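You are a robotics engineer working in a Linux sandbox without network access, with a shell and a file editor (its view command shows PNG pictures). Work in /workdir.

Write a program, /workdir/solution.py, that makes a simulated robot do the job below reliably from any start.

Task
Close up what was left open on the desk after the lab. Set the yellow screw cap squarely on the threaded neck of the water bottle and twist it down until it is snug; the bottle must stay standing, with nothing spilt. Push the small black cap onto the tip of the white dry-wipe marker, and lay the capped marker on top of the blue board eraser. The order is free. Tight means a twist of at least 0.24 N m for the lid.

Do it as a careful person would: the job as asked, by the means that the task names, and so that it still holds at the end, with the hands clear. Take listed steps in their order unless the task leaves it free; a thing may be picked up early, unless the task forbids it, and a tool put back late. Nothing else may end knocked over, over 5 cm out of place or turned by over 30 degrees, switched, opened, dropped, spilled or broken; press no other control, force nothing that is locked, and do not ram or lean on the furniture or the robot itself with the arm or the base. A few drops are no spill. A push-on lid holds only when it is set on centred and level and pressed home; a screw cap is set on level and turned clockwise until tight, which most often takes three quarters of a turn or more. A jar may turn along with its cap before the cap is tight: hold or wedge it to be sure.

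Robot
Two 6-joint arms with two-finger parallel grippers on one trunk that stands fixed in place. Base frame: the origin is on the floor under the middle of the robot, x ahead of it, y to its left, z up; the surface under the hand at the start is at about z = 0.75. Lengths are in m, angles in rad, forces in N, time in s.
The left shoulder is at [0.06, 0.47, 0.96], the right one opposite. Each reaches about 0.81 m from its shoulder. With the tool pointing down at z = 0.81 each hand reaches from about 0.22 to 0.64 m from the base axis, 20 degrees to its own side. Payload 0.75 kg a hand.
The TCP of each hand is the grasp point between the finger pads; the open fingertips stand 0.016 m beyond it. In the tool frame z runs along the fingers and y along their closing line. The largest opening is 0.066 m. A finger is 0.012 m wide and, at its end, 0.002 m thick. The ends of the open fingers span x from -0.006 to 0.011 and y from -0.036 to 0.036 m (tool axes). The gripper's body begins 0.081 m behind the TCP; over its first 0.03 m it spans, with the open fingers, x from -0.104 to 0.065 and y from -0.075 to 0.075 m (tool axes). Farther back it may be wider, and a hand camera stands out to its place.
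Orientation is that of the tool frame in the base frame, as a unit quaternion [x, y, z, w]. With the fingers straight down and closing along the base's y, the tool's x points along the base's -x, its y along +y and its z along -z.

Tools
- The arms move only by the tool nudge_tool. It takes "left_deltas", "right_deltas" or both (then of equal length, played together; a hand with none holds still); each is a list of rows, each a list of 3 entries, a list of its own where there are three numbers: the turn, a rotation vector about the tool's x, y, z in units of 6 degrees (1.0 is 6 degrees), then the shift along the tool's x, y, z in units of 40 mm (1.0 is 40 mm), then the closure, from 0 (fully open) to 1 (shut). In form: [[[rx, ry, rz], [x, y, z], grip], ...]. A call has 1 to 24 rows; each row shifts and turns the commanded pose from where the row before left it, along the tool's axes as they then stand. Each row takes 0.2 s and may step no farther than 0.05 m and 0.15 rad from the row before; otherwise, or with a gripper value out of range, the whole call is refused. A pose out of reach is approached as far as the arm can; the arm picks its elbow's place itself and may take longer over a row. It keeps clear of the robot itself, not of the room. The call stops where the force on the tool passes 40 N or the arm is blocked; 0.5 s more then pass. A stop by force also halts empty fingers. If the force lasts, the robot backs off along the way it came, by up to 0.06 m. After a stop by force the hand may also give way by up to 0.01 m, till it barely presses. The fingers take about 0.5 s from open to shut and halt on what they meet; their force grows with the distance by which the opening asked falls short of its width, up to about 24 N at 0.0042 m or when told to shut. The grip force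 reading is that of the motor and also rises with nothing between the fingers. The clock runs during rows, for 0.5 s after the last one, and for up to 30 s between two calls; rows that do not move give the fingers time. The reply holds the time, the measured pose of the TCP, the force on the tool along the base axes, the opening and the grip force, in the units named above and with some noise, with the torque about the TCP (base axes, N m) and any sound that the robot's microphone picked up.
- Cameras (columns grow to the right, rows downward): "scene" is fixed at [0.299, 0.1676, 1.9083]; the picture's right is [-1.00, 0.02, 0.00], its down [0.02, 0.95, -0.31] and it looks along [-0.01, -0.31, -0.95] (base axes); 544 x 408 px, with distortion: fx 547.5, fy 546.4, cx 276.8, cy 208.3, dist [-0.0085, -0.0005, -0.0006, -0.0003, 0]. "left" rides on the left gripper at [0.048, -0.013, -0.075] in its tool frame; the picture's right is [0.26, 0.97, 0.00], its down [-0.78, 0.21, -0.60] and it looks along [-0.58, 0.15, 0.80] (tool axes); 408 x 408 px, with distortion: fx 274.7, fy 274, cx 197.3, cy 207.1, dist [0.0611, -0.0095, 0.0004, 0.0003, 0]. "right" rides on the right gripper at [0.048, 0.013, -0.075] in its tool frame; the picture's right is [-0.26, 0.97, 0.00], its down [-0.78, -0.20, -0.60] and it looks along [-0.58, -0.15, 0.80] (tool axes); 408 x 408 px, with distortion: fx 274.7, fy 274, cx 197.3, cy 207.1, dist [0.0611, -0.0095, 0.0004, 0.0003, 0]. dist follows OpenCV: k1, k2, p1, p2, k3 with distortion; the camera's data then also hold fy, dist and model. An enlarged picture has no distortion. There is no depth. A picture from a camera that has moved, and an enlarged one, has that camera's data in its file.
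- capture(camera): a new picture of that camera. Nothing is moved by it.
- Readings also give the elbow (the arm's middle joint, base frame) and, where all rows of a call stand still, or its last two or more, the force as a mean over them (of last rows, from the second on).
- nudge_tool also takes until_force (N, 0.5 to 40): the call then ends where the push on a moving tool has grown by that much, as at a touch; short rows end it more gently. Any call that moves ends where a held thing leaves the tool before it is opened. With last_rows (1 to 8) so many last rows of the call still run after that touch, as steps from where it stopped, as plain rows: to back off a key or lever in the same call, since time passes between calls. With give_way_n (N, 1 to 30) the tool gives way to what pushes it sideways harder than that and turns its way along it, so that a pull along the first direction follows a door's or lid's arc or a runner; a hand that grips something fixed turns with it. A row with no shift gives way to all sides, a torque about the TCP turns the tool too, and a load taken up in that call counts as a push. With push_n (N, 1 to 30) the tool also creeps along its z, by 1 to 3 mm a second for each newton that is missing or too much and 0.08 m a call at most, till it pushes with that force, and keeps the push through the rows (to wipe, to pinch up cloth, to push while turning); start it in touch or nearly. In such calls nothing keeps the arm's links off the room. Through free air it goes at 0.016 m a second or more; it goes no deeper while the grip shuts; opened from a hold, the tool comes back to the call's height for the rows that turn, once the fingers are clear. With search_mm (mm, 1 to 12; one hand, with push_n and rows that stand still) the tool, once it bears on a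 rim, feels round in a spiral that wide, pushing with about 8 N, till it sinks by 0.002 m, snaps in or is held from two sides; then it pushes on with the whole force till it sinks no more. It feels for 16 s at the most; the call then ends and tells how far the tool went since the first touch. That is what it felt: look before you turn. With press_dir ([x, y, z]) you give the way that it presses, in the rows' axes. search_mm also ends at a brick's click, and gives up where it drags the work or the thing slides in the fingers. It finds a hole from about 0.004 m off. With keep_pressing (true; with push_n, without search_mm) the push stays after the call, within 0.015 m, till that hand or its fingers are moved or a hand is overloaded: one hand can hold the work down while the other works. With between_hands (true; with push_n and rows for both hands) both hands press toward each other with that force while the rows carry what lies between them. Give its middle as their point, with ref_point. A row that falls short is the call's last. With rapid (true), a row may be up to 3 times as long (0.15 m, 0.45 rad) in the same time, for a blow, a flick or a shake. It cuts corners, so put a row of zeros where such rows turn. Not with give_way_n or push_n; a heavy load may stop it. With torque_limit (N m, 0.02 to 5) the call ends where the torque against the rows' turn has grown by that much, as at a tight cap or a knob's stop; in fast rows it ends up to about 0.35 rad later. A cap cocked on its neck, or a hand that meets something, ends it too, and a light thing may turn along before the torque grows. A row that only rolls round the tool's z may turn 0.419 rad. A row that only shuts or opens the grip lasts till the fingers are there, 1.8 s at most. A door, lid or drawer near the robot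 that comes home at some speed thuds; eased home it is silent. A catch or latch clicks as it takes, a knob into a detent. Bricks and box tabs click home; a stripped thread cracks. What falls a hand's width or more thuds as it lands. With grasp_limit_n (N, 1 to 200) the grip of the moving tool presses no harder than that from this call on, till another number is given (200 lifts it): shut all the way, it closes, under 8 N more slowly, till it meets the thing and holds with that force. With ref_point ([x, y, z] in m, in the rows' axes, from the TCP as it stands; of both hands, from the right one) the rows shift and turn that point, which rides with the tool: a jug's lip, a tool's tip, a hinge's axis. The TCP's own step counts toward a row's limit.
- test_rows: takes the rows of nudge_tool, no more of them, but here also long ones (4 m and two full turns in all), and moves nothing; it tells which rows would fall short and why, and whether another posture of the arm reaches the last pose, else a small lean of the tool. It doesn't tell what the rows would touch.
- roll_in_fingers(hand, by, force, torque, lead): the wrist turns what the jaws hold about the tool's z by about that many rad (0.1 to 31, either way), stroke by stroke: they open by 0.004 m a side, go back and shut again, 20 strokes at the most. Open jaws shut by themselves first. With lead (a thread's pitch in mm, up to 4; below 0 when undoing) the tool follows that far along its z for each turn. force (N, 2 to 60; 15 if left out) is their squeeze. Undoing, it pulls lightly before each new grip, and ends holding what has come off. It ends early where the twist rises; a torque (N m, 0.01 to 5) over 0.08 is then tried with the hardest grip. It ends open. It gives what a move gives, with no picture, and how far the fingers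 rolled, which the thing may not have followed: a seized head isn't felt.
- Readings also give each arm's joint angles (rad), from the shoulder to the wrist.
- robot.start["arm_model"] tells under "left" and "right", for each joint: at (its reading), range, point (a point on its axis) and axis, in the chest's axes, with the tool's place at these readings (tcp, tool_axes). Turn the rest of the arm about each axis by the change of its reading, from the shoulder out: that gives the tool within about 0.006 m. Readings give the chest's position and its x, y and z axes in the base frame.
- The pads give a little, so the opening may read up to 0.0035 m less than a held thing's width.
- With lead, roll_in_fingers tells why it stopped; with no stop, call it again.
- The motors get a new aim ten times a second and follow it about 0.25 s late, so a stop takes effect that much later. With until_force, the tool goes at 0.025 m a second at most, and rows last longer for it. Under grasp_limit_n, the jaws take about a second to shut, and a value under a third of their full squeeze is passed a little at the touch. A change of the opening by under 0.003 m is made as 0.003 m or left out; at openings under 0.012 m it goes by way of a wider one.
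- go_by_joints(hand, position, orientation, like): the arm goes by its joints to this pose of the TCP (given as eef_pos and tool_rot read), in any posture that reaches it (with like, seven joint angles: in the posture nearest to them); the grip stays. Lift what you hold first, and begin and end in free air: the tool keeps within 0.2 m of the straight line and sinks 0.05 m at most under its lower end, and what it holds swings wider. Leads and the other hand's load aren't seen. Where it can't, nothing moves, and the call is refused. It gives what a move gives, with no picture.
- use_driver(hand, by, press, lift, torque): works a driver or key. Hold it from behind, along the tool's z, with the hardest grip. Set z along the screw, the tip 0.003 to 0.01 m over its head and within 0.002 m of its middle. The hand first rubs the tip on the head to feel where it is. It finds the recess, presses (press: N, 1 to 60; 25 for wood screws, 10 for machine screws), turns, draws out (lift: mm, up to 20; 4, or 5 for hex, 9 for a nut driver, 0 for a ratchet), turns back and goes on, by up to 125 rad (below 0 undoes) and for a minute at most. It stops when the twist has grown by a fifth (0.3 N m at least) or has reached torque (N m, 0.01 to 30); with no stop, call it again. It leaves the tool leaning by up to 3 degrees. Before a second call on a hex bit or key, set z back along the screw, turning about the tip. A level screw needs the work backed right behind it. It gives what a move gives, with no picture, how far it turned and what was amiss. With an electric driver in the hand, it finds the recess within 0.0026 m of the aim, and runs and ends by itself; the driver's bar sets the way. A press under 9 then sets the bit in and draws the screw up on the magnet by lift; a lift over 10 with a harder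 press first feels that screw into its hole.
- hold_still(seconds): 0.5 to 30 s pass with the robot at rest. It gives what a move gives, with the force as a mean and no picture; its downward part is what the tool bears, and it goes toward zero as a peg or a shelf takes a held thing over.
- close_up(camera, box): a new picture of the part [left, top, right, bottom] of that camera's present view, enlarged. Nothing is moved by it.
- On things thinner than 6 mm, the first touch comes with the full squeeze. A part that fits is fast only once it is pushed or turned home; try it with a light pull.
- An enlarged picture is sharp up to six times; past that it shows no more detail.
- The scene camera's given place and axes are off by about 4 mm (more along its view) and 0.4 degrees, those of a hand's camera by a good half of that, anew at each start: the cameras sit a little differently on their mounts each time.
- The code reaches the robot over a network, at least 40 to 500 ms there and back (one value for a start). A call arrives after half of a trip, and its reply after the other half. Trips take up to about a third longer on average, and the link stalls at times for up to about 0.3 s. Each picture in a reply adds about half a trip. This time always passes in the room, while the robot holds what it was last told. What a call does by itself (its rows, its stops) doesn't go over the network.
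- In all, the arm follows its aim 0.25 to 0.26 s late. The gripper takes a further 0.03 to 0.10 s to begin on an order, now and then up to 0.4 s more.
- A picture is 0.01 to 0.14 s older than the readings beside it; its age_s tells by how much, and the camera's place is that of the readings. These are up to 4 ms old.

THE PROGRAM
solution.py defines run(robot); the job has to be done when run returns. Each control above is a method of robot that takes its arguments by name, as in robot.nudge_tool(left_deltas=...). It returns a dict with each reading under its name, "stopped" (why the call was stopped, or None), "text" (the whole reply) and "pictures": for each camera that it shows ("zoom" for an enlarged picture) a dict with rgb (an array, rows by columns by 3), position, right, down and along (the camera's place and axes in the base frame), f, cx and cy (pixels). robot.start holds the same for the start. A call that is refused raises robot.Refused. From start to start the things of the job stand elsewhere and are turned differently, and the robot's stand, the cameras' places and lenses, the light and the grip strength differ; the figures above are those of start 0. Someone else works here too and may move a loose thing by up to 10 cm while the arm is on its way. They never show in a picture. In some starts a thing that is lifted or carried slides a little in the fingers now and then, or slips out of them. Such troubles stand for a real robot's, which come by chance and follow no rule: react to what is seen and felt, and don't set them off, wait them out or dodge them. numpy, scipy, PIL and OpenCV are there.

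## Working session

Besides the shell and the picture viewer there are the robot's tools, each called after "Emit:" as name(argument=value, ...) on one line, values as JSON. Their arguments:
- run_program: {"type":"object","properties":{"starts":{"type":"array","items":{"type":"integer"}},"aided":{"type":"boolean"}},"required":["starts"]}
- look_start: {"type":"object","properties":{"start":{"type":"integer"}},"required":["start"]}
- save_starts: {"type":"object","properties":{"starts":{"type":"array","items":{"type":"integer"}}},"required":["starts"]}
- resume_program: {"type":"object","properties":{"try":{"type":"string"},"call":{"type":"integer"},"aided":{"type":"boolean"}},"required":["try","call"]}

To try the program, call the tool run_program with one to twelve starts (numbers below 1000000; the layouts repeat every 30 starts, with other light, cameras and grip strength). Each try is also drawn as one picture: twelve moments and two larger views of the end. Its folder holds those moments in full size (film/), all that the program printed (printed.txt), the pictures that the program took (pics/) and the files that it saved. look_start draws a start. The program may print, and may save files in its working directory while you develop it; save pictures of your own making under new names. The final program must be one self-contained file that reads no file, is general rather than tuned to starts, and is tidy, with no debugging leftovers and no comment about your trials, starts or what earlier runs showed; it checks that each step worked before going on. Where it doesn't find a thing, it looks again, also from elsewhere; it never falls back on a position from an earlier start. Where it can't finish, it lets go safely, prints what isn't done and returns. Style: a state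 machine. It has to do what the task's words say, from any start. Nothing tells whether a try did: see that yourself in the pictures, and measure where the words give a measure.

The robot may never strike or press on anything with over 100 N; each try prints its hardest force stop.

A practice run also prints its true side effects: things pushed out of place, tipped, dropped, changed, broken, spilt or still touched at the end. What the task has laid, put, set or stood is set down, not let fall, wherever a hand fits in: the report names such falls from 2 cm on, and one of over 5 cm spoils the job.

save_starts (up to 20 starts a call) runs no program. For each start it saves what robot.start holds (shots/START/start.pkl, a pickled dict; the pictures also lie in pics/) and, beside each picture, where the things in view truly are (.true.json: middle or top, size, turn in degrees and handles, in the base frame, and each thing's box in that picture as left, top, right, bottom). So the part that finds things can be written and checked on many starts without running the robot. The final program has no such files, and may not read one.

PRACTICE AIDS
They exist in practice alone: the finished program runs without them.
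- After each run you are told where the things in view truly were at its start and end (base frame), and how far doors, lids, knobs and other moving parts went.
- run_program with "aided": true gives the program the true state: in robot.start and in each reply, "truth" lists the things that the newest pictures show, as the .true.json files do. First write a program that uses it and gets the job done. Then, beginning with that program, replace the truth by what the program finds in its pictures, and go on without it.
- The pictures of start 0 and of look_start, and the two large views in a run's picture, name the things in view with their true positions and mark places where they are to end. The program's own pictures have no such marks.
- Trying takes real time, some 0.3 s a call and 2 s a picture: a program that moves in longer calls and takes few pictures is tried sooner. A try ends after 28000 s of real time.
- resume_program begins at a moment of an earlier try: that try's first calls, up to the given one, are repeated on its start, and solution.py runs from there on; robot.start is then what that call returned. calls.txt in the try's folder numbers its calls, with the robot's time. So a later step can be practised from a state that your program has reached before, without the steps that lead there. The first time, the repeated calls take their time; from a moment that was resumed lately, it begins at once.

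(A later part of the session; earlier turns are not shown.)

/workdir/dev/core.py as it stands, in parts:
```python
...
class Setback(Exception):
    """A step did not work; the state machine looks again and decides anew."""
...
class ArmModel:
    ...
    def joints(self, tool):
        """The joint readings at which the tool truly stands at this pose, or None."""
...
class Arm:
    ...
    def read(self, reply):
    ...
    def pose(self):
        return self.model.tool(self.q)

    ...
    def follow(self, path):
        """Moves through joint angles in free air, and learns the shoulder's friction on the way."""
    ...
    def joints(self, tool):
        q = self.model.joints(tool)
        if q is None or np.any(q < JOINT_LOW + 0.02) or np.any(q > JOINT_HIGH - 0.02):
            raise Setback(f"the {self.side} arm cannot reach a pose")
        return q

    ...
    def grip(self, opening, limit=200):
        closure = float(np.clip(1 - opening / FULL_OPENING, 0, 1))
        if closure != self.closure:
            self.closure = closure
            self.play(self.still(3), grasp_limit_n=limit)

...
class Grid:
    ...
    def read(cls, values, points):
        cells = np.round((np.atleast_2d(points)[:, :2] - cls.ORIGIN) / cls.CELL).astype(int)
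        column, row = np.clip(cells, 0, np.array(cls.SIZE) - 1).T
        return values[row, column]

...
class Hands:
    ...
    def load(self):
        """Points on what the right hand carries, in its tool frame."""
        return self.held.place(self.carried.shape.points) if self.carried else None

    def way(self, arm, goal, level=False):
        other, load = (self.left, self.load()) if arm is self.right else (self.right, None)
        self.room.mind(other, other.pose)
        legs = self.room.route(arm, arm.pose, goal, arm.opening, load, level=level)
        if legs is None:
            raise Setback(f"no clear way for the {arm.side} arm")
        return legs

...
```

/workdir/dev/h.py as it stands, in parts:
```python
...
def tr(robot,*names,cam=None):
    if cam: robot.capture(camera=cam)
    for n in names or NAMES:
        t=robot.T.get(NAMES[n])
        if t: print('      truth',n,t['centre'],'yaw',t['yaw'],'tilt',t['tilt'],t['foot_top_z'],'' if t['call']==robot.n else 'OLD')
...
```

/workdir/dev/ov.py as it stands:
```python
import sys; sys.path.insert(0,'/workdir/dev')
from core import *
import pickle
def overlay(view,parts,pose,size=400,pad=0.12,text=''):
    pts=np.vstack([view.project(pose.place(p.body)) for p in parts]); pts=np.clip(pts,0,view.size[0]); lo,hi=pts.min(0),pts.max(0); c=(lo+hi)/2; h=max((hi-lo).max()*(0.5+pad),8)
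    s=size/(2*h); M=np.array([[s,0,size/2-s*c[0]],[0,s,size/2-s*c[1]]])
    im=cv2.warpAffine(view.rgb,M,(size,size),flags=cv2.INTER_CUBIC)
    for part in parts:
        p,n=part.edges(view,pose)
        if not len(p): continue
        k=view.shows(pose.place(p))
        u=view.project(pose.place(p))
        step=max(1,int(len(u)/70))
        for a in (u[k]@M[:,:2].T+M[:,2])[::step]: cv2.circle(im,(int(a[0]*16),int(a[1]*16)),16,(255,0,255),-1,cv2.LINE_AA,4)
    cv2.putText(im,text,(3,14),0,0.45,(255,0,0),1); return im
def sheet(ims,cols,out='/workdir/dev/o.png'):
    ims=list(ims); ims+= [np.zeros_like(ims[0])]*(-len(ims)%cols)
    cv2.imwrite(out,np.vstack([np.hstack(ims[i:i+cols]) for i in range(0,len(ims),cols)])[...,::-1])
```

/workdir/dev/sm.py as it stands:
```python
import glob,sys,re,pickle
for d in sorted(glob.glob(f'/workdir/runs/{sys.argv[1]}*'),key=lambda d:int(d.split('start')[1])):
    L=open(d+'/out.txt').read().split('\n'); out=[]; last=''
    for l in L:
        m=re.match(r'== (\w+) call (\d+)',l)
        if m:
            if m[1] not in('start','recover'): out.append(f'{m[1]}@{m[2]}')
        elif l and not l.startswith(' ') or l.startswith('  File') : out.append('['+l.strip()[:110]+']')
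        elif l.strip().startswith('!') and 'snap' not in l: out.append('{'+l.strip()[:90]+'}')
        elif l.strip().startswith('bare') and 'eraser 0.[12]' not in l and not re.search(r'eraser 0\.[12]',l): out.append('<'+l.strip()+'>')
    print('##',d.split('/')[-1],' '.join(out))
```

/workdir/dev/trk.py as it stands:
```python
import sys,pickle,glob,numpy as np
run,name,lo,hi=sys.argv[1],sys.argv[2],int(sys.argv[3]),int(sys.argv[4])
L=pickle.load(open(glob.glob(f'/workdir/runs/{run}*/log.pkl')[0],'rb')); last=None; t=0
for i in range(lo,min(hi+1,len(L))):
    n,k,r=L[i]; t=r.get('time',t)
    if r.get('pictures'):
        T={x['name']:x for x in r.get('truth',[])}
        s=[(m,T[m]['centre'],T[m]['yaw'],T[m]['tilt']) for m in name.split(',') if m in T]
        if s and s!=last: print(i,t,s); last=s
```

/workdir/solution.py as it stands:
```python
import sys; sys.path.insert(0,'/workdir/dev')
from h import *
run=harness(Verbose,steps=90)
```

Emit:
run_program(starts=[45,76,79,25,26,27,28,29], aided=true)

```text
start 45: the program ran to its end; ended at 613 s after 519 calls; force stops 0; side effects: none; picture: runs/035_start45/film.png
truly, at the start (base frame, m): dry-wipe marker middle [0.541, -0.073, 0.758], turned -45.0 degrees; board eraser middle [0.432, -0.214, 0.764], turned 18.0 degrees; water bottle middle [0.311, -0.337, 0.856], turned -135.0 degrees; microphone mute key middle [0.264, -0.539, 0.925], slid to -0.0 (shut 0.0, open 0.002); microphone head middle [0.264, -0.539, 0.87], turned to -0.0 degrees (shut 0.0, open 35.0); lid middle [0.241, -0.311, 0.756], turned -45.0 degrees; monitor screen middle [0.565, -0.657, 1.033], turned to -0.0 degrees (shut 0.0, open 15.0); kit leaflet middle [0.386, -0.442, 0.751], its own corners [[0.296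, -0.453, 0.75], [0.366, -0.531, 0.751], [0.476, -0.432, 0.75], [0.406, -0.354, 0.75]], 100% lying open; desk microphone middle [0.264, -0.539, 0.8], turned -45.0 degrees
truly, at the end (base frame, m): dry-wipe marker middle [0.422, -0.22, 0.787], turned -63.0 degrees; board eraser middle [0.432, -0.214, 0.764], turned 19.0 degrees; water bottle middle [0.309, -0.34, 0.856], turned -136.0 degrees; lid middle [0.309, -0.34, 0.96], turned 81.0 degrees; microphone mute key middle [0.264, -0.539, 0.925], slid to -0.0 (shut 0.0, open 0.002); microphone head middle [0.264, -0.539, 0.87], turned to -0.0 degrees (shut 0.0, open 35.0); marker cap middle [0.37, -0.239, 0.789], turned -69.0 degrees; kit leaflet middle [0.386, -0.442, 0.751], its own corners [[0.296, -0.453, 0.75], [0.366, -0.531, 0.751], [0.476, -0.432, 0.75], [0.406, -0.354, 0.75]], 100% lying open; desk microphone middle [0.264, -0.539, 0.8], turned -45.0 degrees; phone home key middle [0.504, -0.433, 0.761], slid to -0.0 (shut 0.0, open 0.002); monitor screen middle [0.565, -0.657, 1.033], turned to -0.0 degrees (shut 0.0, open 15.0)
truly, parts that move: microphone mute key slides from 0 (shut) to 2 (open) mm: -0 at the start, -0 to -0 on the way, -0 at the end; microphone head turns from 0 (shut) to 35 (open) degrees: -0 at the start, -0 to -0 on the way, -0 at the end; monitor screen turns from 0 (shut) to 15 (open) degrees: -0 at the start, -0 to -0 on the way, -0 at the end; phone home key slides from 0 (shut) to 2 (open) mm: -0 at the start, -0 to -0 on the way, -0 at the end; top left desk drawer slides from 0 (shut) to 400 (open) mm: 0 at the start, 0 to 0 on the way, 0 at the end; blue car rear right wheel turns from 0 (shut) to 360 (open) degrees: 2.1 at the start, 2.1 to 2.1 on the way, 2.1 at the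 end; middle left desk drawer slides from 0 (shut) to 400 (open) mm: 0 at the start, 0 to 0 on the way, 0 at the end

start 76: the program ran to its end; ended at 974 s after 595 calls; force stops 0; side effects: none; picture: runs/035_start76/film.png
truly, at the start (base frame, m): dry-wipe marker middle [0.541, -0.073, 0.758], turned -45.0 degrees; board eraser middle [0.314, -0.194, 0.764], turned 53.0 degrees; water bottle middle [0.452, -0.279, 0.856], turned 26.0 degrees; microphone mute key middle [0.264, -0.54, 0.925], slid to -0.0 (shut 0.0, open 0.002); microphone head middle [0.264, -0.54, 0.87], turned to -0.0 degrees (shut 0.0, open 35.0); lid middle [0.24, -0.311, 0.756], turned -45.0 degrees; monitor screen middle [0.565, -0.657, 1.033], turned to -0.0 degrees (shut 0.0, open 15.0); kit leaflet middle [0.386, -0.443, 0.751], its own corners [[0.296, -0.453, 0.75], [0.366, -0.531, 0.751], [0.476, -0.432, 0.75], [0.406, -0.354, 0.75]], 100% lying open; desk microphone middle [0.264, -0.54, 0.8], turned -45.0 degrees; phone home key middle [0.503, -0.433, 0.761], slid to -0.0 (shut 0.0, open 0.002)
truly, at the end (base frame, m): dry-wipe marker middle [0.242, -0.212, 0.787], turned -50.0 degrees; board eraser middle [0.236, -0.218, 0.764], turned 52.0 degrees; water bottle middle [0.449, -0.286, 0.856], turned 16.0 degrees; lid middle [0.449, -0.286, 0.96], turned 88.0 degrees; microphone mute key middle [0.264, -0.54, 0.925], slid to -0.0 (shut 0.0, open 0.002); microphone head middle [0.264, -0.54, 0.87], turned to -0.0 degrees (shut 0.0, open 35.0); marker cap middle [0.276, -0.167, 0.787], turned 142.0 degrees; kit leaflet middle [0.386, -0.443, 0.751], its own corners [[0.296, -0.453, 0.75], [0.366, -0.531, 0.751], [0.476, -0.432, 0.75], [0.406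, -0.354, 0.75]], 100% lying open; desk microphone middle [0.264, -0.54, 0.8], turned -45.0 degrees; phone home key middle [0.503, -0.433, 0.761], slid to -0.0 (shut 0.0, open 0.002); monitor screen middle [0.565, -0.657, 1.033], turned to -0.0 degrees (shut 0.0, open 15.0)
truly, parts that move: microphone mute key slides from 0 (shut) to 2 (open) mm: -0 at the start, -0 to -0 on the way, -0 at the end; microphone head turns from 0 (shut) to 35 (open) degrees: -0 at the start, -0 to -0 on the way, -0 at the end; monitor screen turns from 0 (shut) to 15 (open) degrees: -0 at the start, -0 to -0 on the way, -0 at the end; phone home key slides from 0 (shut) to 2 (open) mm: -0 at the start, -0 to -0 on the way, -0 at the end; top left desk drawer slides from 0 (shut) to 400 (open) mm: 0 at the start, 0 to 0 on the way, 0 at the end; blue car rear right wheel turns from 0 (shut) to 360 (open) degrees: 2.1 at the start, 2.1 to 2.1 on the way, 2.1 at the end; middle left desk drawer slides from 0 (shut) to 400 (open) mm: 0 at the start, 0 to 0 on the way, 0 at the end

start 79: the program ran to its end; ended at 529 s after 476 calls; force stops 0; side effects: none; picture: runs/035_start79/film.png
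truly, at the start (base frame, m): dry-wipe marker middle [0.541, -0.073, 0.758], turned -45.0 degrees; board eraser middle [0.453, -0.204, 0.764], turned -8.0 degrees; water bottle middle [0.253, -0.223, 0.856], turned -24.0 degrees; microphone mute key middle [0.264, -0.54, 0.925], slid to -0.0 (shut 0.0, open 0.002); microphone head middle [0.264, -0.54, 0.87], turned to -0.0 degrees (shut 0.0, open 35.0); monitor screen middle [0.565, -0.657, 1.033], turned to -0.0 degrees (shut 0.0, open 15.0); desk microphone middle [0.264, -0.54, 0.8], turned -45.0 degrees; kit leaflet middle [0.386, -0.443, 0.751], its own corners [[0.296, -0.453, 0.75], [0.366, -0.531, 0.751], [0.476, -0.432, 0.75], [0.406, -0.354, 0.75]], 100% lying open; microphone cord middle [0.398, -0.617, 0.781]; lid middle [0.24, -0.311, 0.756], turned -45.0 degrees; phone home key middle [0.503, -0.433, 0.761], slid to -0.0 (shut 0.0, open 0.002); white bottle cap middle [0.301, -0.654, 0.76], turned -45.0 degrees; pen middle [0.534, -0.489, 0.765], turned -42.0 degrees; paper scrap middle [0.38, -0.663, 0.751], its own corners [[0.349, -0.644, 0.751], [0.374, -0.698, 0.751], [0.41, -0.681, 0.751], [0.385, -0.627, 0.75]], 100% lying open; blue toy car middle [0.172, -0.649, 0.762], turned -146.0 degrees; mobile phone middle [0.55, -0.479, 0.755], turned -45.0 degrees
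truly, at the end (base frame, m): dry-wipe marker middle [0.441, -0.205, 0.787], turned 81.0 degrees; board eraser middle [0.453, -0.204, 0.764], turned -7.0 degrees; water bottle middle [0.254, -0.222, 0.856], turned -25.0 degrees; lid middle [0.254, -0.222, 0.96], turned 80.0 degrees; microphone mute key middle [0.264, -0.54, 0.925], slid to -0.0 (shut 0.0, open 0.002); microphone head middle [0.264, -0.54, 0.87], turned to -0.0 degrees (shut 0.0, open 35.0); marker cap middle [0.386, -0.198, 0.788], turned 82.0 degrees; kit leaflet middle [0.386, -0.443, 0.751], its own corners [[0.296, -0.453, 0.75], [0.366, -0.531, 0.751], [0.476, -0.432, 0.75], [0.406, -0.354, 0.75]], 100% lying open; desk microphone middle [0.264, -0.54, 0.8], turned -45.0 degrees; phone home key middle [0.503, -0.433, 0.761], slid to -0.0 (shut 0.0, open 0.002)
truly, parts that move: microphone mute key slides from 0 (shut) to 2 (open) mm: -0 at the start, -0 to -0 on the way, -0 at the end; microphone head turns from 0 (shut) to 35 (open) degrees: -0 at the start, -0 to -0 on the way, -0 at the end; monitor screen turns from 0 (shut) to 15 (open) degrees: -0 at the start, -0 to -0 on the way, -0 at the end; phone home key slides from 0 (shut) to 2 (open) mm: -0 at the start, -0 to -0 on the way, -0 at the end; top left desk drawer slides from 0 (shut) to 400 (open) mm: 0 at the start, 0 to 0 on the way, 0 at the end; middle left desk drawer slides from 0 (shut) to 400 (open) mm: 0 at the start, 0 to 0 on the way, 0 at the end

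start 25: the program ran to its end; ended at 593 s after 555 calls; force stops 0; side effects: none; picture: runs/035_start25/film.png
truly, at the start (base frame, m): dry-wipe marker middle [0.541, -0.073, 0.758], turned -45.0 degrees; board eraser middle [0.272, -0.187, 0.764], turned 99.0 degrees; water bottle middle [0.3, -0.362, 0.856], turned 168.0 degrees; microphone mute key middle [0.264, -0.54, 0.925], slid to -0.0 (shut 0.0, open 0.002); microphone head middle [0.264, -0.54, 0.87], turned to -0.0 degrees (shut 0.0, open 35.0); lid middle [0.24, -0.311, 0.756], turned -45.0 degrees; kit leaflet middle [0.386, -0.443, 0.751], its own corners [[0.296, -0.453, 0.75], [0.366, -0.531, 0.751], [0.476, -0.432, 0.75], [0.406, -0.354, 0.75]], 100% lying open; desk microphone middle [0.264, -0.54, 0.8], turned -45.0 degrees; marker cap middle [0.383, -0.128, 0.767], turned -45.0 degrees; monitor screen middle [0.565, -0.657, 1.033], turned to -0.0 degrees (shut 0.0, open 15.0); phone home key middle [0.503, -0.433, 0.761], slid to -0.0 (shut 0.0, open 0.002)
truly, at the end (base frame, m): dry-wipe marker middle [0.36, -0.205, 0.787], turned 12.0 degrees; board eraser middle [0.361, -0.216, 0.764], turned 101.0 degrees; water bottle middle [0.304, -0.362, 0.856], turned 166.0 degrees; lid middle [0.304, -0.362, 0.96], turned 64.0 degrees; microphone mute key middle [0.264, -0.54, 0.925], slid to -0.0 (shut 0.0, open 0.002); microphone head middle [0.264, -0.54, 0.87], turned to -0.0 degrees (shut 0.0, open 35.0); marker cap middle [0.35, -0.15, 0.786], turned 12.0 degrees; kit leaflet middle [0.386, -0.443, 0.751], its own corners [[0.296, -0.453, 0.75], [0.366, -0.531, 0.751], [0.476, -0.432, 0.75], [0.406, -0.354, 0.75]], 100% lying open; desk microphone middle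 [0.264, -0.54, 0.8], turned -45.0 degrees; phone home key middle [0.503, -0.433, 0.761], slid to -0.0 (shut 0.0, open 0.002)
truly, parts that move: microphone mute key slides from 0 (shut) to 2 (open) mm: -0 at the start, -0 to -0 on the way, -0 at the end; microphone head turns from 0 (shut) to 35 (open) degrees: -0 at the start, -0 to -0 on the way, -0 at the end; monitor screen turns from 0 (shut) to 15 (open) degrees: -0 at the start, -0 to -0 on the way, -0 at the end; phone home key slides from 0 (shut) to 2 (open) mm: -0 at the start, -0 to -0 on the way, -0 at the end; top right desk drawer slides from 0 (shut) to 400 (open) mm: 0 at the start, 0 to 0 on the way, 0 at the end; top left desk drawer slides from 0 (shut) to 400 (open) mm: 0 at the start, 0 to 0 on the way, 0 at the end; blue car rear right wheel turns from 0 (shut) to 360 (open) degrees: 2.1 at the start, 2.1 to 2.1 on the way, 2.1 at the end; middle left desk drawer slides from 0 (shut) to 400 (open) mm: 0 at the start, 0 to 0 on the way, 0 at the end

start 26: the program ran to its end; ended at 574 s after 471 calls; force stops 0; side effects: none; picture: runs/035_start26/film.png
truly, at the start (base frame, m): dry-wipe marker middle [0.541, -0.073, 0.758], turned -45.0 degrees; board eraser middle [0.273, -0.212, 0.764], turned -32.0 degrees; water bottle middle [0.453, -0.249, 0.856], turned 111.0 degrees; microphone head middle [0.264, -0.54, 0.87], turned to -0.0 degrees (shut 0.0, open 35.0); monitor screen middle [0.565, -0.657, 1.033], turned to -0.0 degrees (shut 0.0, open 15.0); kit leaflet middle [0.386, -0.443, 0.751], its own corners [[0.296, -0.453, 0.75], [0.366, -0.531, 0.751], [0.476, -0.432, 0.75], [0.406, -0.354, 0.75]], 100% lying open; desk microphone middle [0.264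, -0.54, 0.8], turned -45.0 degrees; microphone cord middle [0.398, -0.617, 0.781]; phone home key middle [0.503, -0.433, 0.761], slid to -0.0 (shut 0.0, open 0.002); pen middle [0.534, -0.489, 0.765], turned -42.0 degrees; lid middle [0.24, -0.311, 0.756], turned -45.0 degrees; mobile phone middle [0.55, -0.479, 0.755], turned -45.0 degrees; white bottle cap middle [0.301, -0.654, 0.76], turned -45.0 degrees; paper scrap middle [0.38, -0.663, 0.751], its own corners [[0.349, -0.644, 0.751], [0.374, -0.698, 0.751], [0.41, -0.681, 0.751], [0.385, -0.627, 0.75]], 100% lying open; blue toy car middle [0.172, -0.649, 0.762], turned -146.0 degrees; sticky note middle [0.728, -0.459, 0.866], turned -45.0 degrees
truly, at the end (base frame, m): dry-wipe marker middle [0.325, -0.284, 0.787], turned 57.0 degrees; board eraser middle [0.334, -0.291, 0.764], turned -33.0 degrees; water bottle middle [0.452, -0.25, 0.856], turned 111.0 degrees; lid middle [0.452, -0.25, 0.96], turned 50.0 degrees; microphone mute key middle [0.264, -0.54, 0.925], slid to -0.0 (shut 0.0, open 0.002); microphone head middle [0.264, -0.54, 0.87], turned to -0.0 degrees (shut 0.0, open 35.0); marker cap middle [0.278, -0.253, 0.789], turned 55.0 degrees; kit leaflet middle [0.386, -0.443, 0.751], its own corners [[0.296, -0.453, 0.75], [0.366, -0.531, 0.751], [0.476, -0.432, 0.75], [0.406, -0.354, 0.75]], 100% lying open; desk microphone middle [0.264, -0.54, 0.8], turned -45.0 degrees; phone home key middle [0.503, -0.433, 0.761], slid to -0.0 (shut 0.0, open 0.002); monitor screen middle [0.565, -0.657, 1.033], turned to -0.0 degrees (shut 0.0, open 15.0)
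truly, parts that move: microphone head turns from 0 (shut) to 35 (open) degrees: -0 at the start, -0 to -0 on the way, -0 at the end; monitor screen turns from 0 (shut) to 15 (open) degrees: -0 at the start, -0 to -0 on the way, -0 at the end; phone home key slides from 0 (shut) to 2 (open) mm: -0 at the start, -0 to -0 on the way, -0 at the end; microphone mute key slides from 0 (shut) to 2 (open) mm: -0 at the start, -0 to -0 on the way, -0 at the end; top left desk drawer slides from 0 (shut) to 400 (open) mm: 0 at the start, 0 to 0 on the way, 0 at the end; blue car rear right wheel turns from 0 (shut) to 360 (open) degrees: 2.1 at the start, 2.1 to 2.1 on the way, 2.1 at the end; middle left desk drawer slides from 0 (shut) to 400 (open) mm: 0 at the start, 0 to 0 on the way, 0 at the end

start 27: the program ran to its end; ended at 566 s after 526 calls; force stops 0; side effects: none; picture: runs/035_start27/film.png
truly, at the start (base frame, m): dry-wipe marker middle [0.541, -0.073, 0.758], turned -45.0 degrees; board eraser middle [0.29, -0.136, 0.764], turned 60.0 degrees; water bottle middle [0.373, -0.215, 0.856], turned 53.0 degrees; microphone mute key middle [0.264, -0.54, 0.925], slid to -0.0 (shut 0.0, open 0.002); microphone head middle [0.264, -0.54, 0.87], turned to -0.0 degrees (shut 0.0, open 35.0); lid middle [0.24, -0.311, 0.756], turned -45.0 degrees; kit leaflet middle [0.386, -0.443, 0.751], its own corners [[0.296, -0.453, 0.75], [0.366, -0.531, 0.751], [0.476, -0.432, 0.75], [0.406, -0.354, 0.75]], 100% lying open; desk microphone middle [0.264, -0.54, 0.8], turned -45.0 degrees; monitor screen middle [0.565, -0.657, 1.033], turned to -0.0 degrees (shut 0.0, open 15.0)
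truly, at the end (base frame, m): dry-wipe marker middle [0.296, -0.127, 0.787], turned -30.0 degrees; board eraser middle [0.29, -0.136, 0.764], turned 60.0 degrees; water bottle middle [0.373, -0.214, 0.856], turned 48.0 degrees; lid middle [0.373, -0.214, 0.96], turned 60.0 degrees; microphone mute key middle [0.264, -0.54, 0.925], slid to -0.0 (shut 0.0, open 0.002); microphone head middle [0.264, -0.54, 0.87], turned to -0.0 degrees (shut 0.0, open 35.0); kit leaflet middle [0.386, -0.443, 0.751], its own corners [[0.296, -0.453, 0.75], [0.366, -0.531, 0.751], [0.476, -0.432, 0.75], [0.406, -0.354, 0.75]], 100% lying open; desk microphone middle [0.264, -0.54, 0.8], turned -45.0 degrees; marker cap middle [0.323, -0.079, 0.788], turned 150.0 degrees; phone home key middle [0.503, -0.433, 0.761], slid to -0.0 (shut 0.0, open 0.002)
truly, parts that move: microphone mute key slides from 0 (shut) to 2 (open) mm: -0 at the start, -0 to -0 on the way, -0 at the end; microphone head turns from 0 (shut) to 35 (open) degrees: -0 at the start, -0 to -0 on the way, -0 at the end; monitor screen turns from 0 (shut) to 15 (open) degrees: -0 at the start, -0 to -0 on the way, -0 at the end; phone home key slides from 0 (shut) to 2 (open) mm: -0 at the start, -0 to -0 on the way, -0 at the end; top left desk drawer slides from 0 (shut) to 400 (open) mm: 0 at the start, 0 to 0 on the way, 0 at the end; blue car rear right wheel turns from 0 (shut) to 360 (open) degrees: 2.1 at the start, 2.1 to 2.1 on the way, 2.1 at the end; middle left desk drawer slides from 0 (shut) to 400 (open) mm: 0 at the start, 0 to 0 on the way, 0 at the end

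start 28: the program ran to its end; ended at 812 s after 582 calls; force stops 0; side effects: none; picture: runs/035_start28/film.png
truly, at the start (base frame, m): dry-wipe marker middle [0.541, -0.073, 0.758], turned -45.0 degrees; board eraser middle [0.339, -0.078, 0.764], turned -140.0 degrees; water bottle middle [0.252, -0.422, 0.856], turned 117.0 degrees; microphone mute key middle [0.264, -0.54, 0.925], slid to -0.0 (shut 0.0, open 0.002); microphone head middle [0.264, -0.54, 0.87], turned to -0.0 degrees (shut 0.0, open 35.0); monitor screen middle [0.565, -0.657, 1.033], turned to -0.0 degrees (shut 0.0, open 15.0); lid middle [0.24, -0.311, 0.756], turned -45.0 degrees; kit leaflet middle [0.386, -0.443, 0.751], its own corners [[0.296, -0.453, 0.75], [0.366, -0.531, 0.751], [0.476, -0.432, 0.75], [0.406, -0.354, 0.75]], 100% lying open; desk microphone middle [0.264, -0.54, 0.8], turned -45.0 degrees; phone home key middle [0.503, -0.433, 0.761], slid to -0.0 (shut 0.0, open 0.002); marker cap middle [0.383, -0.128, 0.767], turned -45.0 degrees
truly, at the end (base frame, m): dry-wipe marker middle [0.396, -0.04, 0.787], turned -49.0 degrees; board eraser middle [0.389, -0.047, 0.764], turned -139.0 degrees; water bottle middle [0.249, -0.424, 0.856], turned 120.0 degrees; lid middle [0.249, -0.424, 0.96], turned 64.0 degrees; microphone mute key middle [0.264, -0.54, 0.925], slid to -0.0 (shut 0.0, open 0.002); microphone head middle [0.264, -0.54, 0.87], turned to -0.0 degrees (shut 0.0, open 35.0); kit leaflet middle [0.386, -0.443, 0.751], its own corners [[0.296, -0.453, 0.75], [0.366, -0.531, 0.751], [0.476, -0.432, 0.75], [0.406, -0.354, 0.75]], 100% lying open; desk microphone middle [0.264, -0.54, 0.8], turned -45.0 degrees; phone home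 key middle [0.503, -0.433, 0.761], slid to -0.0 (shut 0.0, open 0.002); monitor screen middle [0.565, -0.657, 1.033], turned to -0.0 degrees (shut 0.0, open 15.0)
truly, parts that move: microphone mute key slides from 0 (shut) to 2 (open) mm: -0 at the start, -0 to -0 on the way, -0 at the end; microphone head turns from 0 (shut) to 35 (open) degrees: -0 at the start, -0 to -0 on the way, -0 at the end; monitor screen turns from 0 (shut) to 15 (open) degrees: -0 at the start, -0 to -0 on the way, -0 at the end; phone home key slides from 0 (shut) to 2 (open) mm: -0 at the start, -0 to -0 on the way, -0 at the end; top left desk drawer slides from 0 (shut) to 400 (open) mm: 0 at the start, 0 to 0 on the way, 0 at the end; blue car rear right wheel turns from 0 (shut) to 360 (open) degrees: 2.1 at the start, 2.1 to 2.1 on the way, 2.1 at the end; middle left desk drawer slides from 0 (shut) to 400 (open) mm: 0 at the start, 0 to 0 on the way, 0 at the end; top right desk drawer slides from 0 (shut) to 400 (open) mm: 0 at the start, 0 to 0 on the way, 0 at the end

start 29: the program ran to its end; ended at 508 s after 488 calls; force stops 0; side effects: none; picture: runs/035_start29/film.png
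truly, at the start (base frame, m): dry-wipe marker middle [0.541, -0.073, 0.758], turned -45.0 degrees; board eraser middle [0.436, -0.244, 0.764], turned -39.0 degrees; water bottle middle [0.357, -0.315, 0.856], turned -128.0 degrees; microphone mute key middle [0.264, -0.539, 0.925], slid to -0.0 (shut 0.0, open 0.002); microphone head middle [0.264, -0.539, 0.87], turned to -0.0 degrees (shut 0.0, open 35.0); lid middle [0.241, -0.311, 0.756], turned -45.0 degrees; kit leaflet middle [0.386, -0.442, 0.751], its own corners [[0.296, -0.453, 0.75], [0.366, -0.531, 0.751], [0.476, -0.432, 0.75], [0.406, -0.354, 0.75]], 100% lying open
truly, at the end (base frame, m): dry-wipe marker middle [0.429, -0.236, 0.787], turned -127.0 degrees; board eraser middle [0.436, -0.244, 0.764], turned -39.0 degrees; water bottle middle [0.356, -0.314, 0.856], turned -132.0 degrees; lid middle [0.356, -0.314, 0.96], turned 71.0 degrees; microphone mute key middle [0.264, -0.539, 0.925], slid to -0.0 (shut 0.0, open 0.002); microphone head middle [0.264, -0.539, 0.87], turned to -0.0 degrees (shut 0.0, open 35.0); marker cap middle [0.385, -0.202, 0.787], turned 53.0 degrees; kit leaflet middle [0.386, -0.442, 0.751], its own corners [[0.296, -0.453, 0.75], [0.366, -0.531, 0.751], [0.476, -0.432, 0.75], [0.406, -0.354, 0.75]], 100% lying open; desk microphone middle [0.264, -0.539, 0.8], turned -45.0 degrees; phone home key middle [0.504, -0.433, 0.761], slid to -0.0 (shut 0.0, open 0.002); monitor screen middle [0.565, -0.657, 1.033], turned to -0.0 degrees (shut 0.0, open 15.0)
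truly, parts that move: microphone mute key slides from 0 (shut) to 2 (open) mm: -0 at the start, -0 to -0 on the way, -0 at the end; microphone head turns from 0 (shut) to 35 (open) degrees: -0 at the start, -0 to -0 on the way, -0 at the end; monitor screen turns from 0 (shut) to 15 (open) degrees: -0 at the start, -0 to -0 on the way, -0 at the end; phone home key slides from 0 (shut) to 2 (open) mm: -0 at the start, -0 to -0 on the way, -0 at the end; top left desk drawer slides from 0 (shut) to 400 (open) mm: 0 at the start, 0 to 0 on the way, 0 at the end; blue car rear right wheel turns from 0 (shut) to 360 (open) degrees: 2.1 at the start, 2.1 to 2.1 on the way, 2.1 at the end; middle left desk drawer slides from 0 (shut) to 400 (open) mm: 0 at the start, 0 to 0 on the way, 0 at the end
```

```bash
cd /workdir/dev; python sm.py 035
```

```text
## 035_start25 survey@8 lay_down@25 <bare 28 eraser 1.00 scene> [lay_down: the eraser has been moved] survey@28 lay_down@46 stand_up@82 set_cap_on@112 press_cap@153 lay_on_eraser@170 shift_bottle@205 steady_bottle@328 set_lid_on@353 screw_lid@391 shift_bottle@436 survey@545 finish@554 end@555
## 035_start26 survey@8 lay_down@22 <bare 25 eraser 0.46 scene> [lay_down: the eraser has been moved] survey@25 lay_down@40 stand_up@80 set_cap_on@113 press_cap@164 lay_on_eraser@181 shift_bottle@215 steady_bottle@273 set_lid_on@297 screw_lid@354 shift_bottle@400 survey@461 finish@470 end@471
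## 035_start27 survey@6 shift_bottle@22 lay_down@65 stand_up@107 set_cap_on@145 press_cap@189 lay_down@210 lay_on_eraser@246 shift_bottle@290 steady_bottle@344 set_lid_on@377 screw_lid@418 shift_bottle@466 survey@516 finish@525 end@526
## 035_start28 survey@8 lay_down@22 stand_up@60 set_cap_on@98 <bare 105 eraser 0.67 scene> [set_cap_on: the eraser has been moved] survey@105 set_cap_on@120 press_cap@185 lay_down@201 lay_on_eraser@241 shift_bottle@279 <bare 373 bottle 0.79 hand> steady_bottle@374 set_lid_on@398 screw_lid@441 shift_bottle@486 survey@572 finish@581 end@582
## 035_start29 survey@6 lay_down@20 stand_up@60 set_cap_on@90 press_cap@130 lay_on_eraser@149 shift_bottle@184 steady_bottle@278 set_lid_on@306 screw_lid@341 shift_bottle@388 survey@478 finish@487 end@488
## 035_start45 survey@6 lay_down@21 stand_up@58 set_cap_on@91 press_cap@142 lay_on_eraser@159 shift_bottle@192 [shift_bottle: the bottle slides in the fingers] survey@218 shift_bottle@230 steady_bottle@319 set_lid_on@345 screw_lid@382 shift_bottle@426 survey@509 finish@518 end@519
## 035_start76 survey@6 shift_bottle@20 <bare 23 eraser 1.00 scene> [shift_bottle: the eraser has been moved] survey@23 lay_down@38 stand_up@77 set_cap_on@112 press_cap@156 <bare 157 marker 0.75 hand> lay_down@179 <bare 185 marker 0.83 hand> lay_on_eraser@215 [lay_on_eraser: the marker is not where it was] survey@249 lay_down@261 lay_on_eraser@300 shift_bottle@338 steady_bottle@408 set_lid_on@437 screw_lid@468 shift_bottle@516 survey@585 finish@594 end@595
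## 035_start79 survey@4 lay_down@20 stand_up@64 set_cap_on@89 press_cap@132 lay_on_eraser@149 shift_bottle@186 [shift_bottle: the bottle slides in the fingers] survey@219 shift_bottle@231 <bare 293 bottle 0.72 hand> steady_bottle@294 set_lid_on@323 screw_lid@359 shift_bottle@404 survey@466 finish@475 end@476
```

```bash
cd /workdir/dev; awk '/== lay_on_eraser call 215/{f=1} /== lay_down call 261/{f=0} f' ../runs/035_start76/out.txt | cut -c1-220; python trk.py 035_start76 "board eraser,marker cap,dry-wipe marker" 215 262
```

```text
== lay_on_eraser call 215 t 384.6 real 431
   marker pick p[0.405, -0.129, 0.768] lean15 az-66 q[ 1.4 -0.3  1.1 -1. ] | put p[0.248, -0.202, 0.796] lean15 az-128 q[2. 0. 1. 0.]
      look 219 right True [-0.28 -0.28  0.38] [-0.02 -0.08  0.09]
      fit 220 fit_resting [-0.51  0.09  0.  ] [ 0.    0.   -0.37] 0.80 0.84
      look 223 right True [ 0.11 -0.31 -0.93] [-0.02  0.05 -0.13]
      fit 224 fit_resting [0.1  0.43 0.  ] [0.   0.   0.03] 0.77 0.86
      settle True in 3 228 err [0.64 0.27 0.38] [-0.01 -0.03 -0.16] F [3.7, 4.3, 5.2] T [-0.32, 0.22, -0.13] w 0.0326
      grip 229 0.0155 33.2
      fit 231 fit_in_hand [ 0.22 -0.18 -1.31] [0.32 0.14 0.09] 0.57 0.81
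      in hand True moved [ 0.   -0.02  0.94] [ 0.02 -0.35 -0.09] middle [ 406.98 -129.61  802.76] tilt 90.0 az 114
      truth marker [0.408, -0.135, 0.804] yaw -156.0 tilt 90 [0.792, 0.816] 
      look 234 right True [ 0.05 -0.1   0.  ] [-0.06  0.07 -0.  ]
      fit 235 fit_resting [0.14 0.73 0.  ] [0.   0.   0.06] 0.48 0.92
      look 238 right True [-0.69 -0.03 -0.63] [-0.31  0.1  -0.  ]
      fit 239 fit_in_hand [-0.12 -0.24 -0.13] [ 0.24 -0.19 -0.  ] 0.57 0.86
      in hand True moved [ 0.32 -0.06 -0.15] [-0.   -0.31  0.  ] middle [ 249.65 -200.49  832.02] tilt 89.5 az 52
      truth marker [0.245, -0.207, 0.832] yaw 142.0 tilt 90 [0.82, 0.845] 
      hover True in 2 241 err [1.7  2.58 4.88] [ 0.62 -0.46  0.04] F [6.2, 10.2, -0.8] T [-0.37, 0.13, 0.05] w 0.0156
      truth marker [0.255, -0.217, 0.787] yaw 142.0 tilt 90 [0.774, 0.799] 
      believed [ 248.12 -202.4   786.5 ]
      look 248 right True [1.08 0.87 1.27] [ 0.35 -0.26  0.06]
      fit 249 fit_resting [-4.36  6.43  0.  ] [ 0.    0.   -9.78] 0.77 0.29
lay_on_eraser: the marker is not where it was
== recover call 249 t 437.5 real 488
== survey call 249 t 437.5 real 488
      look 252 right True [ 0.09  0.08 -0.19] [ 0.11 -0.07 -0.02]
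      look 254 right True [-0.03 -0.31  0.13] [-0.1  -0.25 -0.04]
      look 256 right True [0.14 0.01 0.3 ] [0.05 0.02 0.02]
      look 258 right True [ 0.    0.03 -0.42] [-0.03  0.01  0.05]
      platform 0.18139646508470497
      found bottle [ 452.2  -278.42  856.5 ] tilt 0.0 az 0
      found eraser [ 238.12 -215.12  764.  ] tilt 0.0 az 0
      found screw cap [ 241.22 -308.31  756.5 ] tilt 0.0 az 0
      found marker [ 259.18 -211.24  786.5 ] tilt 90.0 az 52
      found marker cap None
      look 260 right True [-0.    0.06  0.22] [-0.07  0.04  0.02]
      fit 261 fit_resting [ 0.2  -0.05  0.  ] [0. 0. 0.] 1.00 0.96
215 0 [('board eraser', [0.236, -0.218, 0.764], 52.0, 0), ('marker cap', [0.384, -0.085, 0.759], 25.0, 90), ('dry-wipe marker', [0.406, -0.136, 0.759], -156.0, 90)]
231 412.6 [('board eraser', [0.236, -0.218, 0.764], 52.0, 0), ('marker cap', [0.386, -0.084, 0.804], 25.0, 90), ('dry-wipe marker', [0.408, -0.135, 0.804], -156.0, 90)]
233 416.7 [('board eraser', [0.236, -0.218, 0.764], 52.0, 0), ('marker cap', [0.332, -0.211, 0.896], -38.0, 89), ('dry-wipe marker', [0.297, -0.254, 0.895], 141.0, 89)]
234 416.7 [('board eraser', [0.236, -0.218, 0.764], 52.0, 0), ('marker cap', [0.331, -0.211, 0.896], -38.0, 89), ('dry-wipe marker', [0.296, -0.254, 0.895], 141.0, 89)]
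237 421.2 [('board eraser', [0.236, -0.218, 0.764], 52.0, 0), ('marker cap', [0.281, -0.164, 0.833], -38.0, 90), ('dry-wipe marker', [0.246, -0.207, 0.833], 142.0, 90)]
239 421.2 [('board eraser', [0.236, -0.218, 0.764], 52.0, 0), ('marker cap', [0.281, -0.164, 0.832], -38.0, 90), ('dry-wipe marker', [0.245, -0.207, 0.832], 142.0, 90)]
247 437.5 [('board eraser', [0.236, -0.218, 0.764], 52.0, 0), ('marker cap', [0.29, -0.173, 0.786], 140.0, 90), ('dry-wipe marker', [0.255, -0.217, 0.787], 142.0, 90)]
```

```bash
cd /workdir/dev; cat > t_roll.py <<'E'
import sys,pickle,glob,re,numpy as np
for d in sorted(glob.glob('/workdir/runs/03[125]*')+glob.glob('/workdir/runs/029*'))if len(sys.argv)<2 else sorted(glob.glob('/workdir/runs/%s*'%sys.argv[1])):
    L=pickle.load(open(d+'/log.pkl','rb')); txt=open(d+'/out.txt').read()
    S=re.findall(r'== (\w+) call (\d+)',txt)
    for (a,i),(b,j) in zip(S,S[1:]):
        if a!='lay_on_eraser': continue
        i,j=int(i),int(j)
        op=[k for k in range(i+1,j) if L[k][0]=='nudge_tool' and L[k][2]['right_width']>0.025 and L[k-1][2].get('right_width',1)<0.02]
        if not op: continue
        k=op[-1]
        def T(rng,names=('dry-wipe marker','marker cap','board eraser')):
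            for n in rng:
                t={x['name']:x for x in L[n][2].get('truth',[])}
                if L[n][2].get('pictures') and all(m in t for m in names): return t
        out=[]
        for t in (T(range(k,i,-1)),T(range(k,len(L))),T(range(len(L)-1,k,-1))):
            if t is None: out.append('-'); continue
            e=t['board eraser']; y=np.radians(e['yaw']); u=np.array([np.cos(y),np.sin(y)]); v=np.array([-u[1],u[0]])
            m=np.array(t['dry-wipe marker']['centre']); c=np.array(t['marker cap']['centre']); r=m[:2]-e['centre'][:2]
            s=np.sign((c-m)[:2]@u)
            out.append('al %3.0f lat %3.0f clipz %2.0f'%(s*r@u*1e3,r@v*1e3,(c[2]-m[2])*1e3))
        print(d.split('/')[-1].ljust(12),' | '.join(out))
E
python t_roll.py
```

```text
029_start0   al  11 lat   0 clipz  1 | al   8 lat   2 clipz  1 | al   8 lat   2 clipz  1
029_start14  al  12 lat  -1 clipz  0 | al  10 lat   0 clipz  0 | al  10 lat   0 clipz  0
031_start21  al  12 lat -11 clipz  1 | al  10 lat -10 clipz  0 | al  10 lat -10 clipz  0
031_start32  al   9 lat   1 clipz -1 | al  10 lat  -0 clipz  1 | al  10 lat  -0 clipz  1
031_start33  al  11 lat  -3 clipz  0 | al  11 lat  -1 clipz  0 | al  11 lat  -1 clipz  0
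031_start35  al   6 lat   4 clipz  0 | al  10 lat   4 clipz  0 | al  10 lat   4 clipz  0
031_start38  al   7 lat   1 clipz -1 | al  10 lat  -5 clipz  0 | al  10 lat  -5 clipz  0
031_start39  al   9 lat  -6 clipz  0 | al  11 lat   2 clipz  0 | al  11 lat   2 clipz  0
031_start6   al  13 lat   0 clipz  0 | al  10 lat   3 clipz  0 | al  10 lat   3 clipz  0
031_start67  al  12 lat  -1 clipz  0 | al  11 lat  -2 clipz  0 | al  11 lat  -2 clipz  0
032_start41  al   7 lat  -2 clipz -1 | al  11 lat  -1 clipz  0 | al  11 lat  -1 clipz  0
032_start45  al  12 lat  -0 clipz  1 | al  11 lat   1 clipz  2 | al  11 lat   1 clipz  2
032_start47  al  14 lat  -5 clipz  0 | al  10 lat  -0 clipz  0 | al  10 lat  -0 clipz  0
032_start48  al   8 lat  -2 clipz  0 | al  11 lat   1 clipz  1 | al  11 lat   1 clipz  1
032_start50  al   9 lat  -0 clipz  0 | al  10 lat   2 clipz  0 | al  10 lat   2 clipz  0
032_start52  al   7 lat  -1 clipz  0 | al  11 lat   1 clipz  1 | al  11 lat   1 clipz  1
032_start54  al  11 lat  -1 clipz -1 | al  11 lat  -2 clipz  0 | al  11 lat  -2 clipz  0
032_start76  al  14 lat  -1 clipz  0 | al  13 lat   1 clipz  0 | al  14 lat -10 clipz -1
032_start83  al  10 lat   6 clipz  0 | al  11 lat   4 clipz  0 | al  11 lat   4 clipz  0
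035_start25  al  11 lat  -2 clipz  0 | al  11 lat  -1 clipz -1 | al  11 lat  -1 clipz -1
035_start26  al   8 lat  -1 clipz  0 | al  11 lat   1 clipz  2 | al  11 lat   1 clipz  2
035_start27  al  16 lat  -1 clipz  2 | al  11 lat  -1 clipz  1 | al  11 lat  -1 clipz  1
035_start28  al  10 lat   1 clipz  1 | al  10 lat  -1 clipz  0 | al  10 lat  -1 clipz  0
035_start29  al  10 lat   3 clipz  0 | al  10 lat   2 clipz  0 | al  10 lat   2 clipz  0
035_start45  al   8 lat   2 clipz  1 | al  11 lat  -2 clipz  2 | al  11 lat  -2 clipz  2
035_start76  al  14 lat  -0 clipz  0 | al  12 lat -14 clipz -1 | al   8 lat  -1 clipz  0
035_start76  al  13 lat  -2 clipz  1 | al   8 lat  -1 clipz  0 | al   8 lat  -1 clipz  0
035_start79  al  11 lat  -6 clipz  2 | al  12 lat  -2 clipz  1 | al  12 lat  -2 clipz  1
```

```bash
cd /workdir/dev; cat > drop.py <<'E'
from h import *
class Dropper(Verbose):
    rng=None; drops=0; RATE={'marker':0.3,'marker cap':0.6,'screw cap':0.6}; MOST=3
    def take(self,thing,grasp):
        if self.rng is None: self.rng=np.random.default_rng(int(self.scene.rgb.sum())%100000); self.dropped=[]
        super().take(thing,grasp)
        self.will_drop=len(self.dropped)<self.MOST and thing.name not in self.dropped and self.rng.random()<self.RATE.get(thing.name,0)
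    def travel(self,arm,goal):
        if arm is self.right and self.carried and getattr(self,'will_drop',False):
            self.will_drop=False; self.dropped.append(self.carried.name)
            poses=[p for leg in self.way(arm,goal) for p in leg]
            arm.follow([arm.joints(p) for p in poses[:1+self.rng.integers(len(poses))]])
            print('DROP',self.carried.name,((arm.pose@self.held).p*1e3).round().tolist())
            arm.grip(arm.opening+0.012); arm.grip(0); tr(self.robot,cam='scene')
            raise Setback('dropped on purpose')
        super().travel(arm,goal)
E
printf "import sys; sys.path.insert(0,'/workdir/dev')\nfrom drop import *\nrun=harness(Dropper,steps=120)\n" > ../solution.py; python -c "import drop"; cp ../solution.py sol_drop.py; (cat ../src/header.txt; echo; cat core.py) > final_035.py
```

```text
(no output)
```

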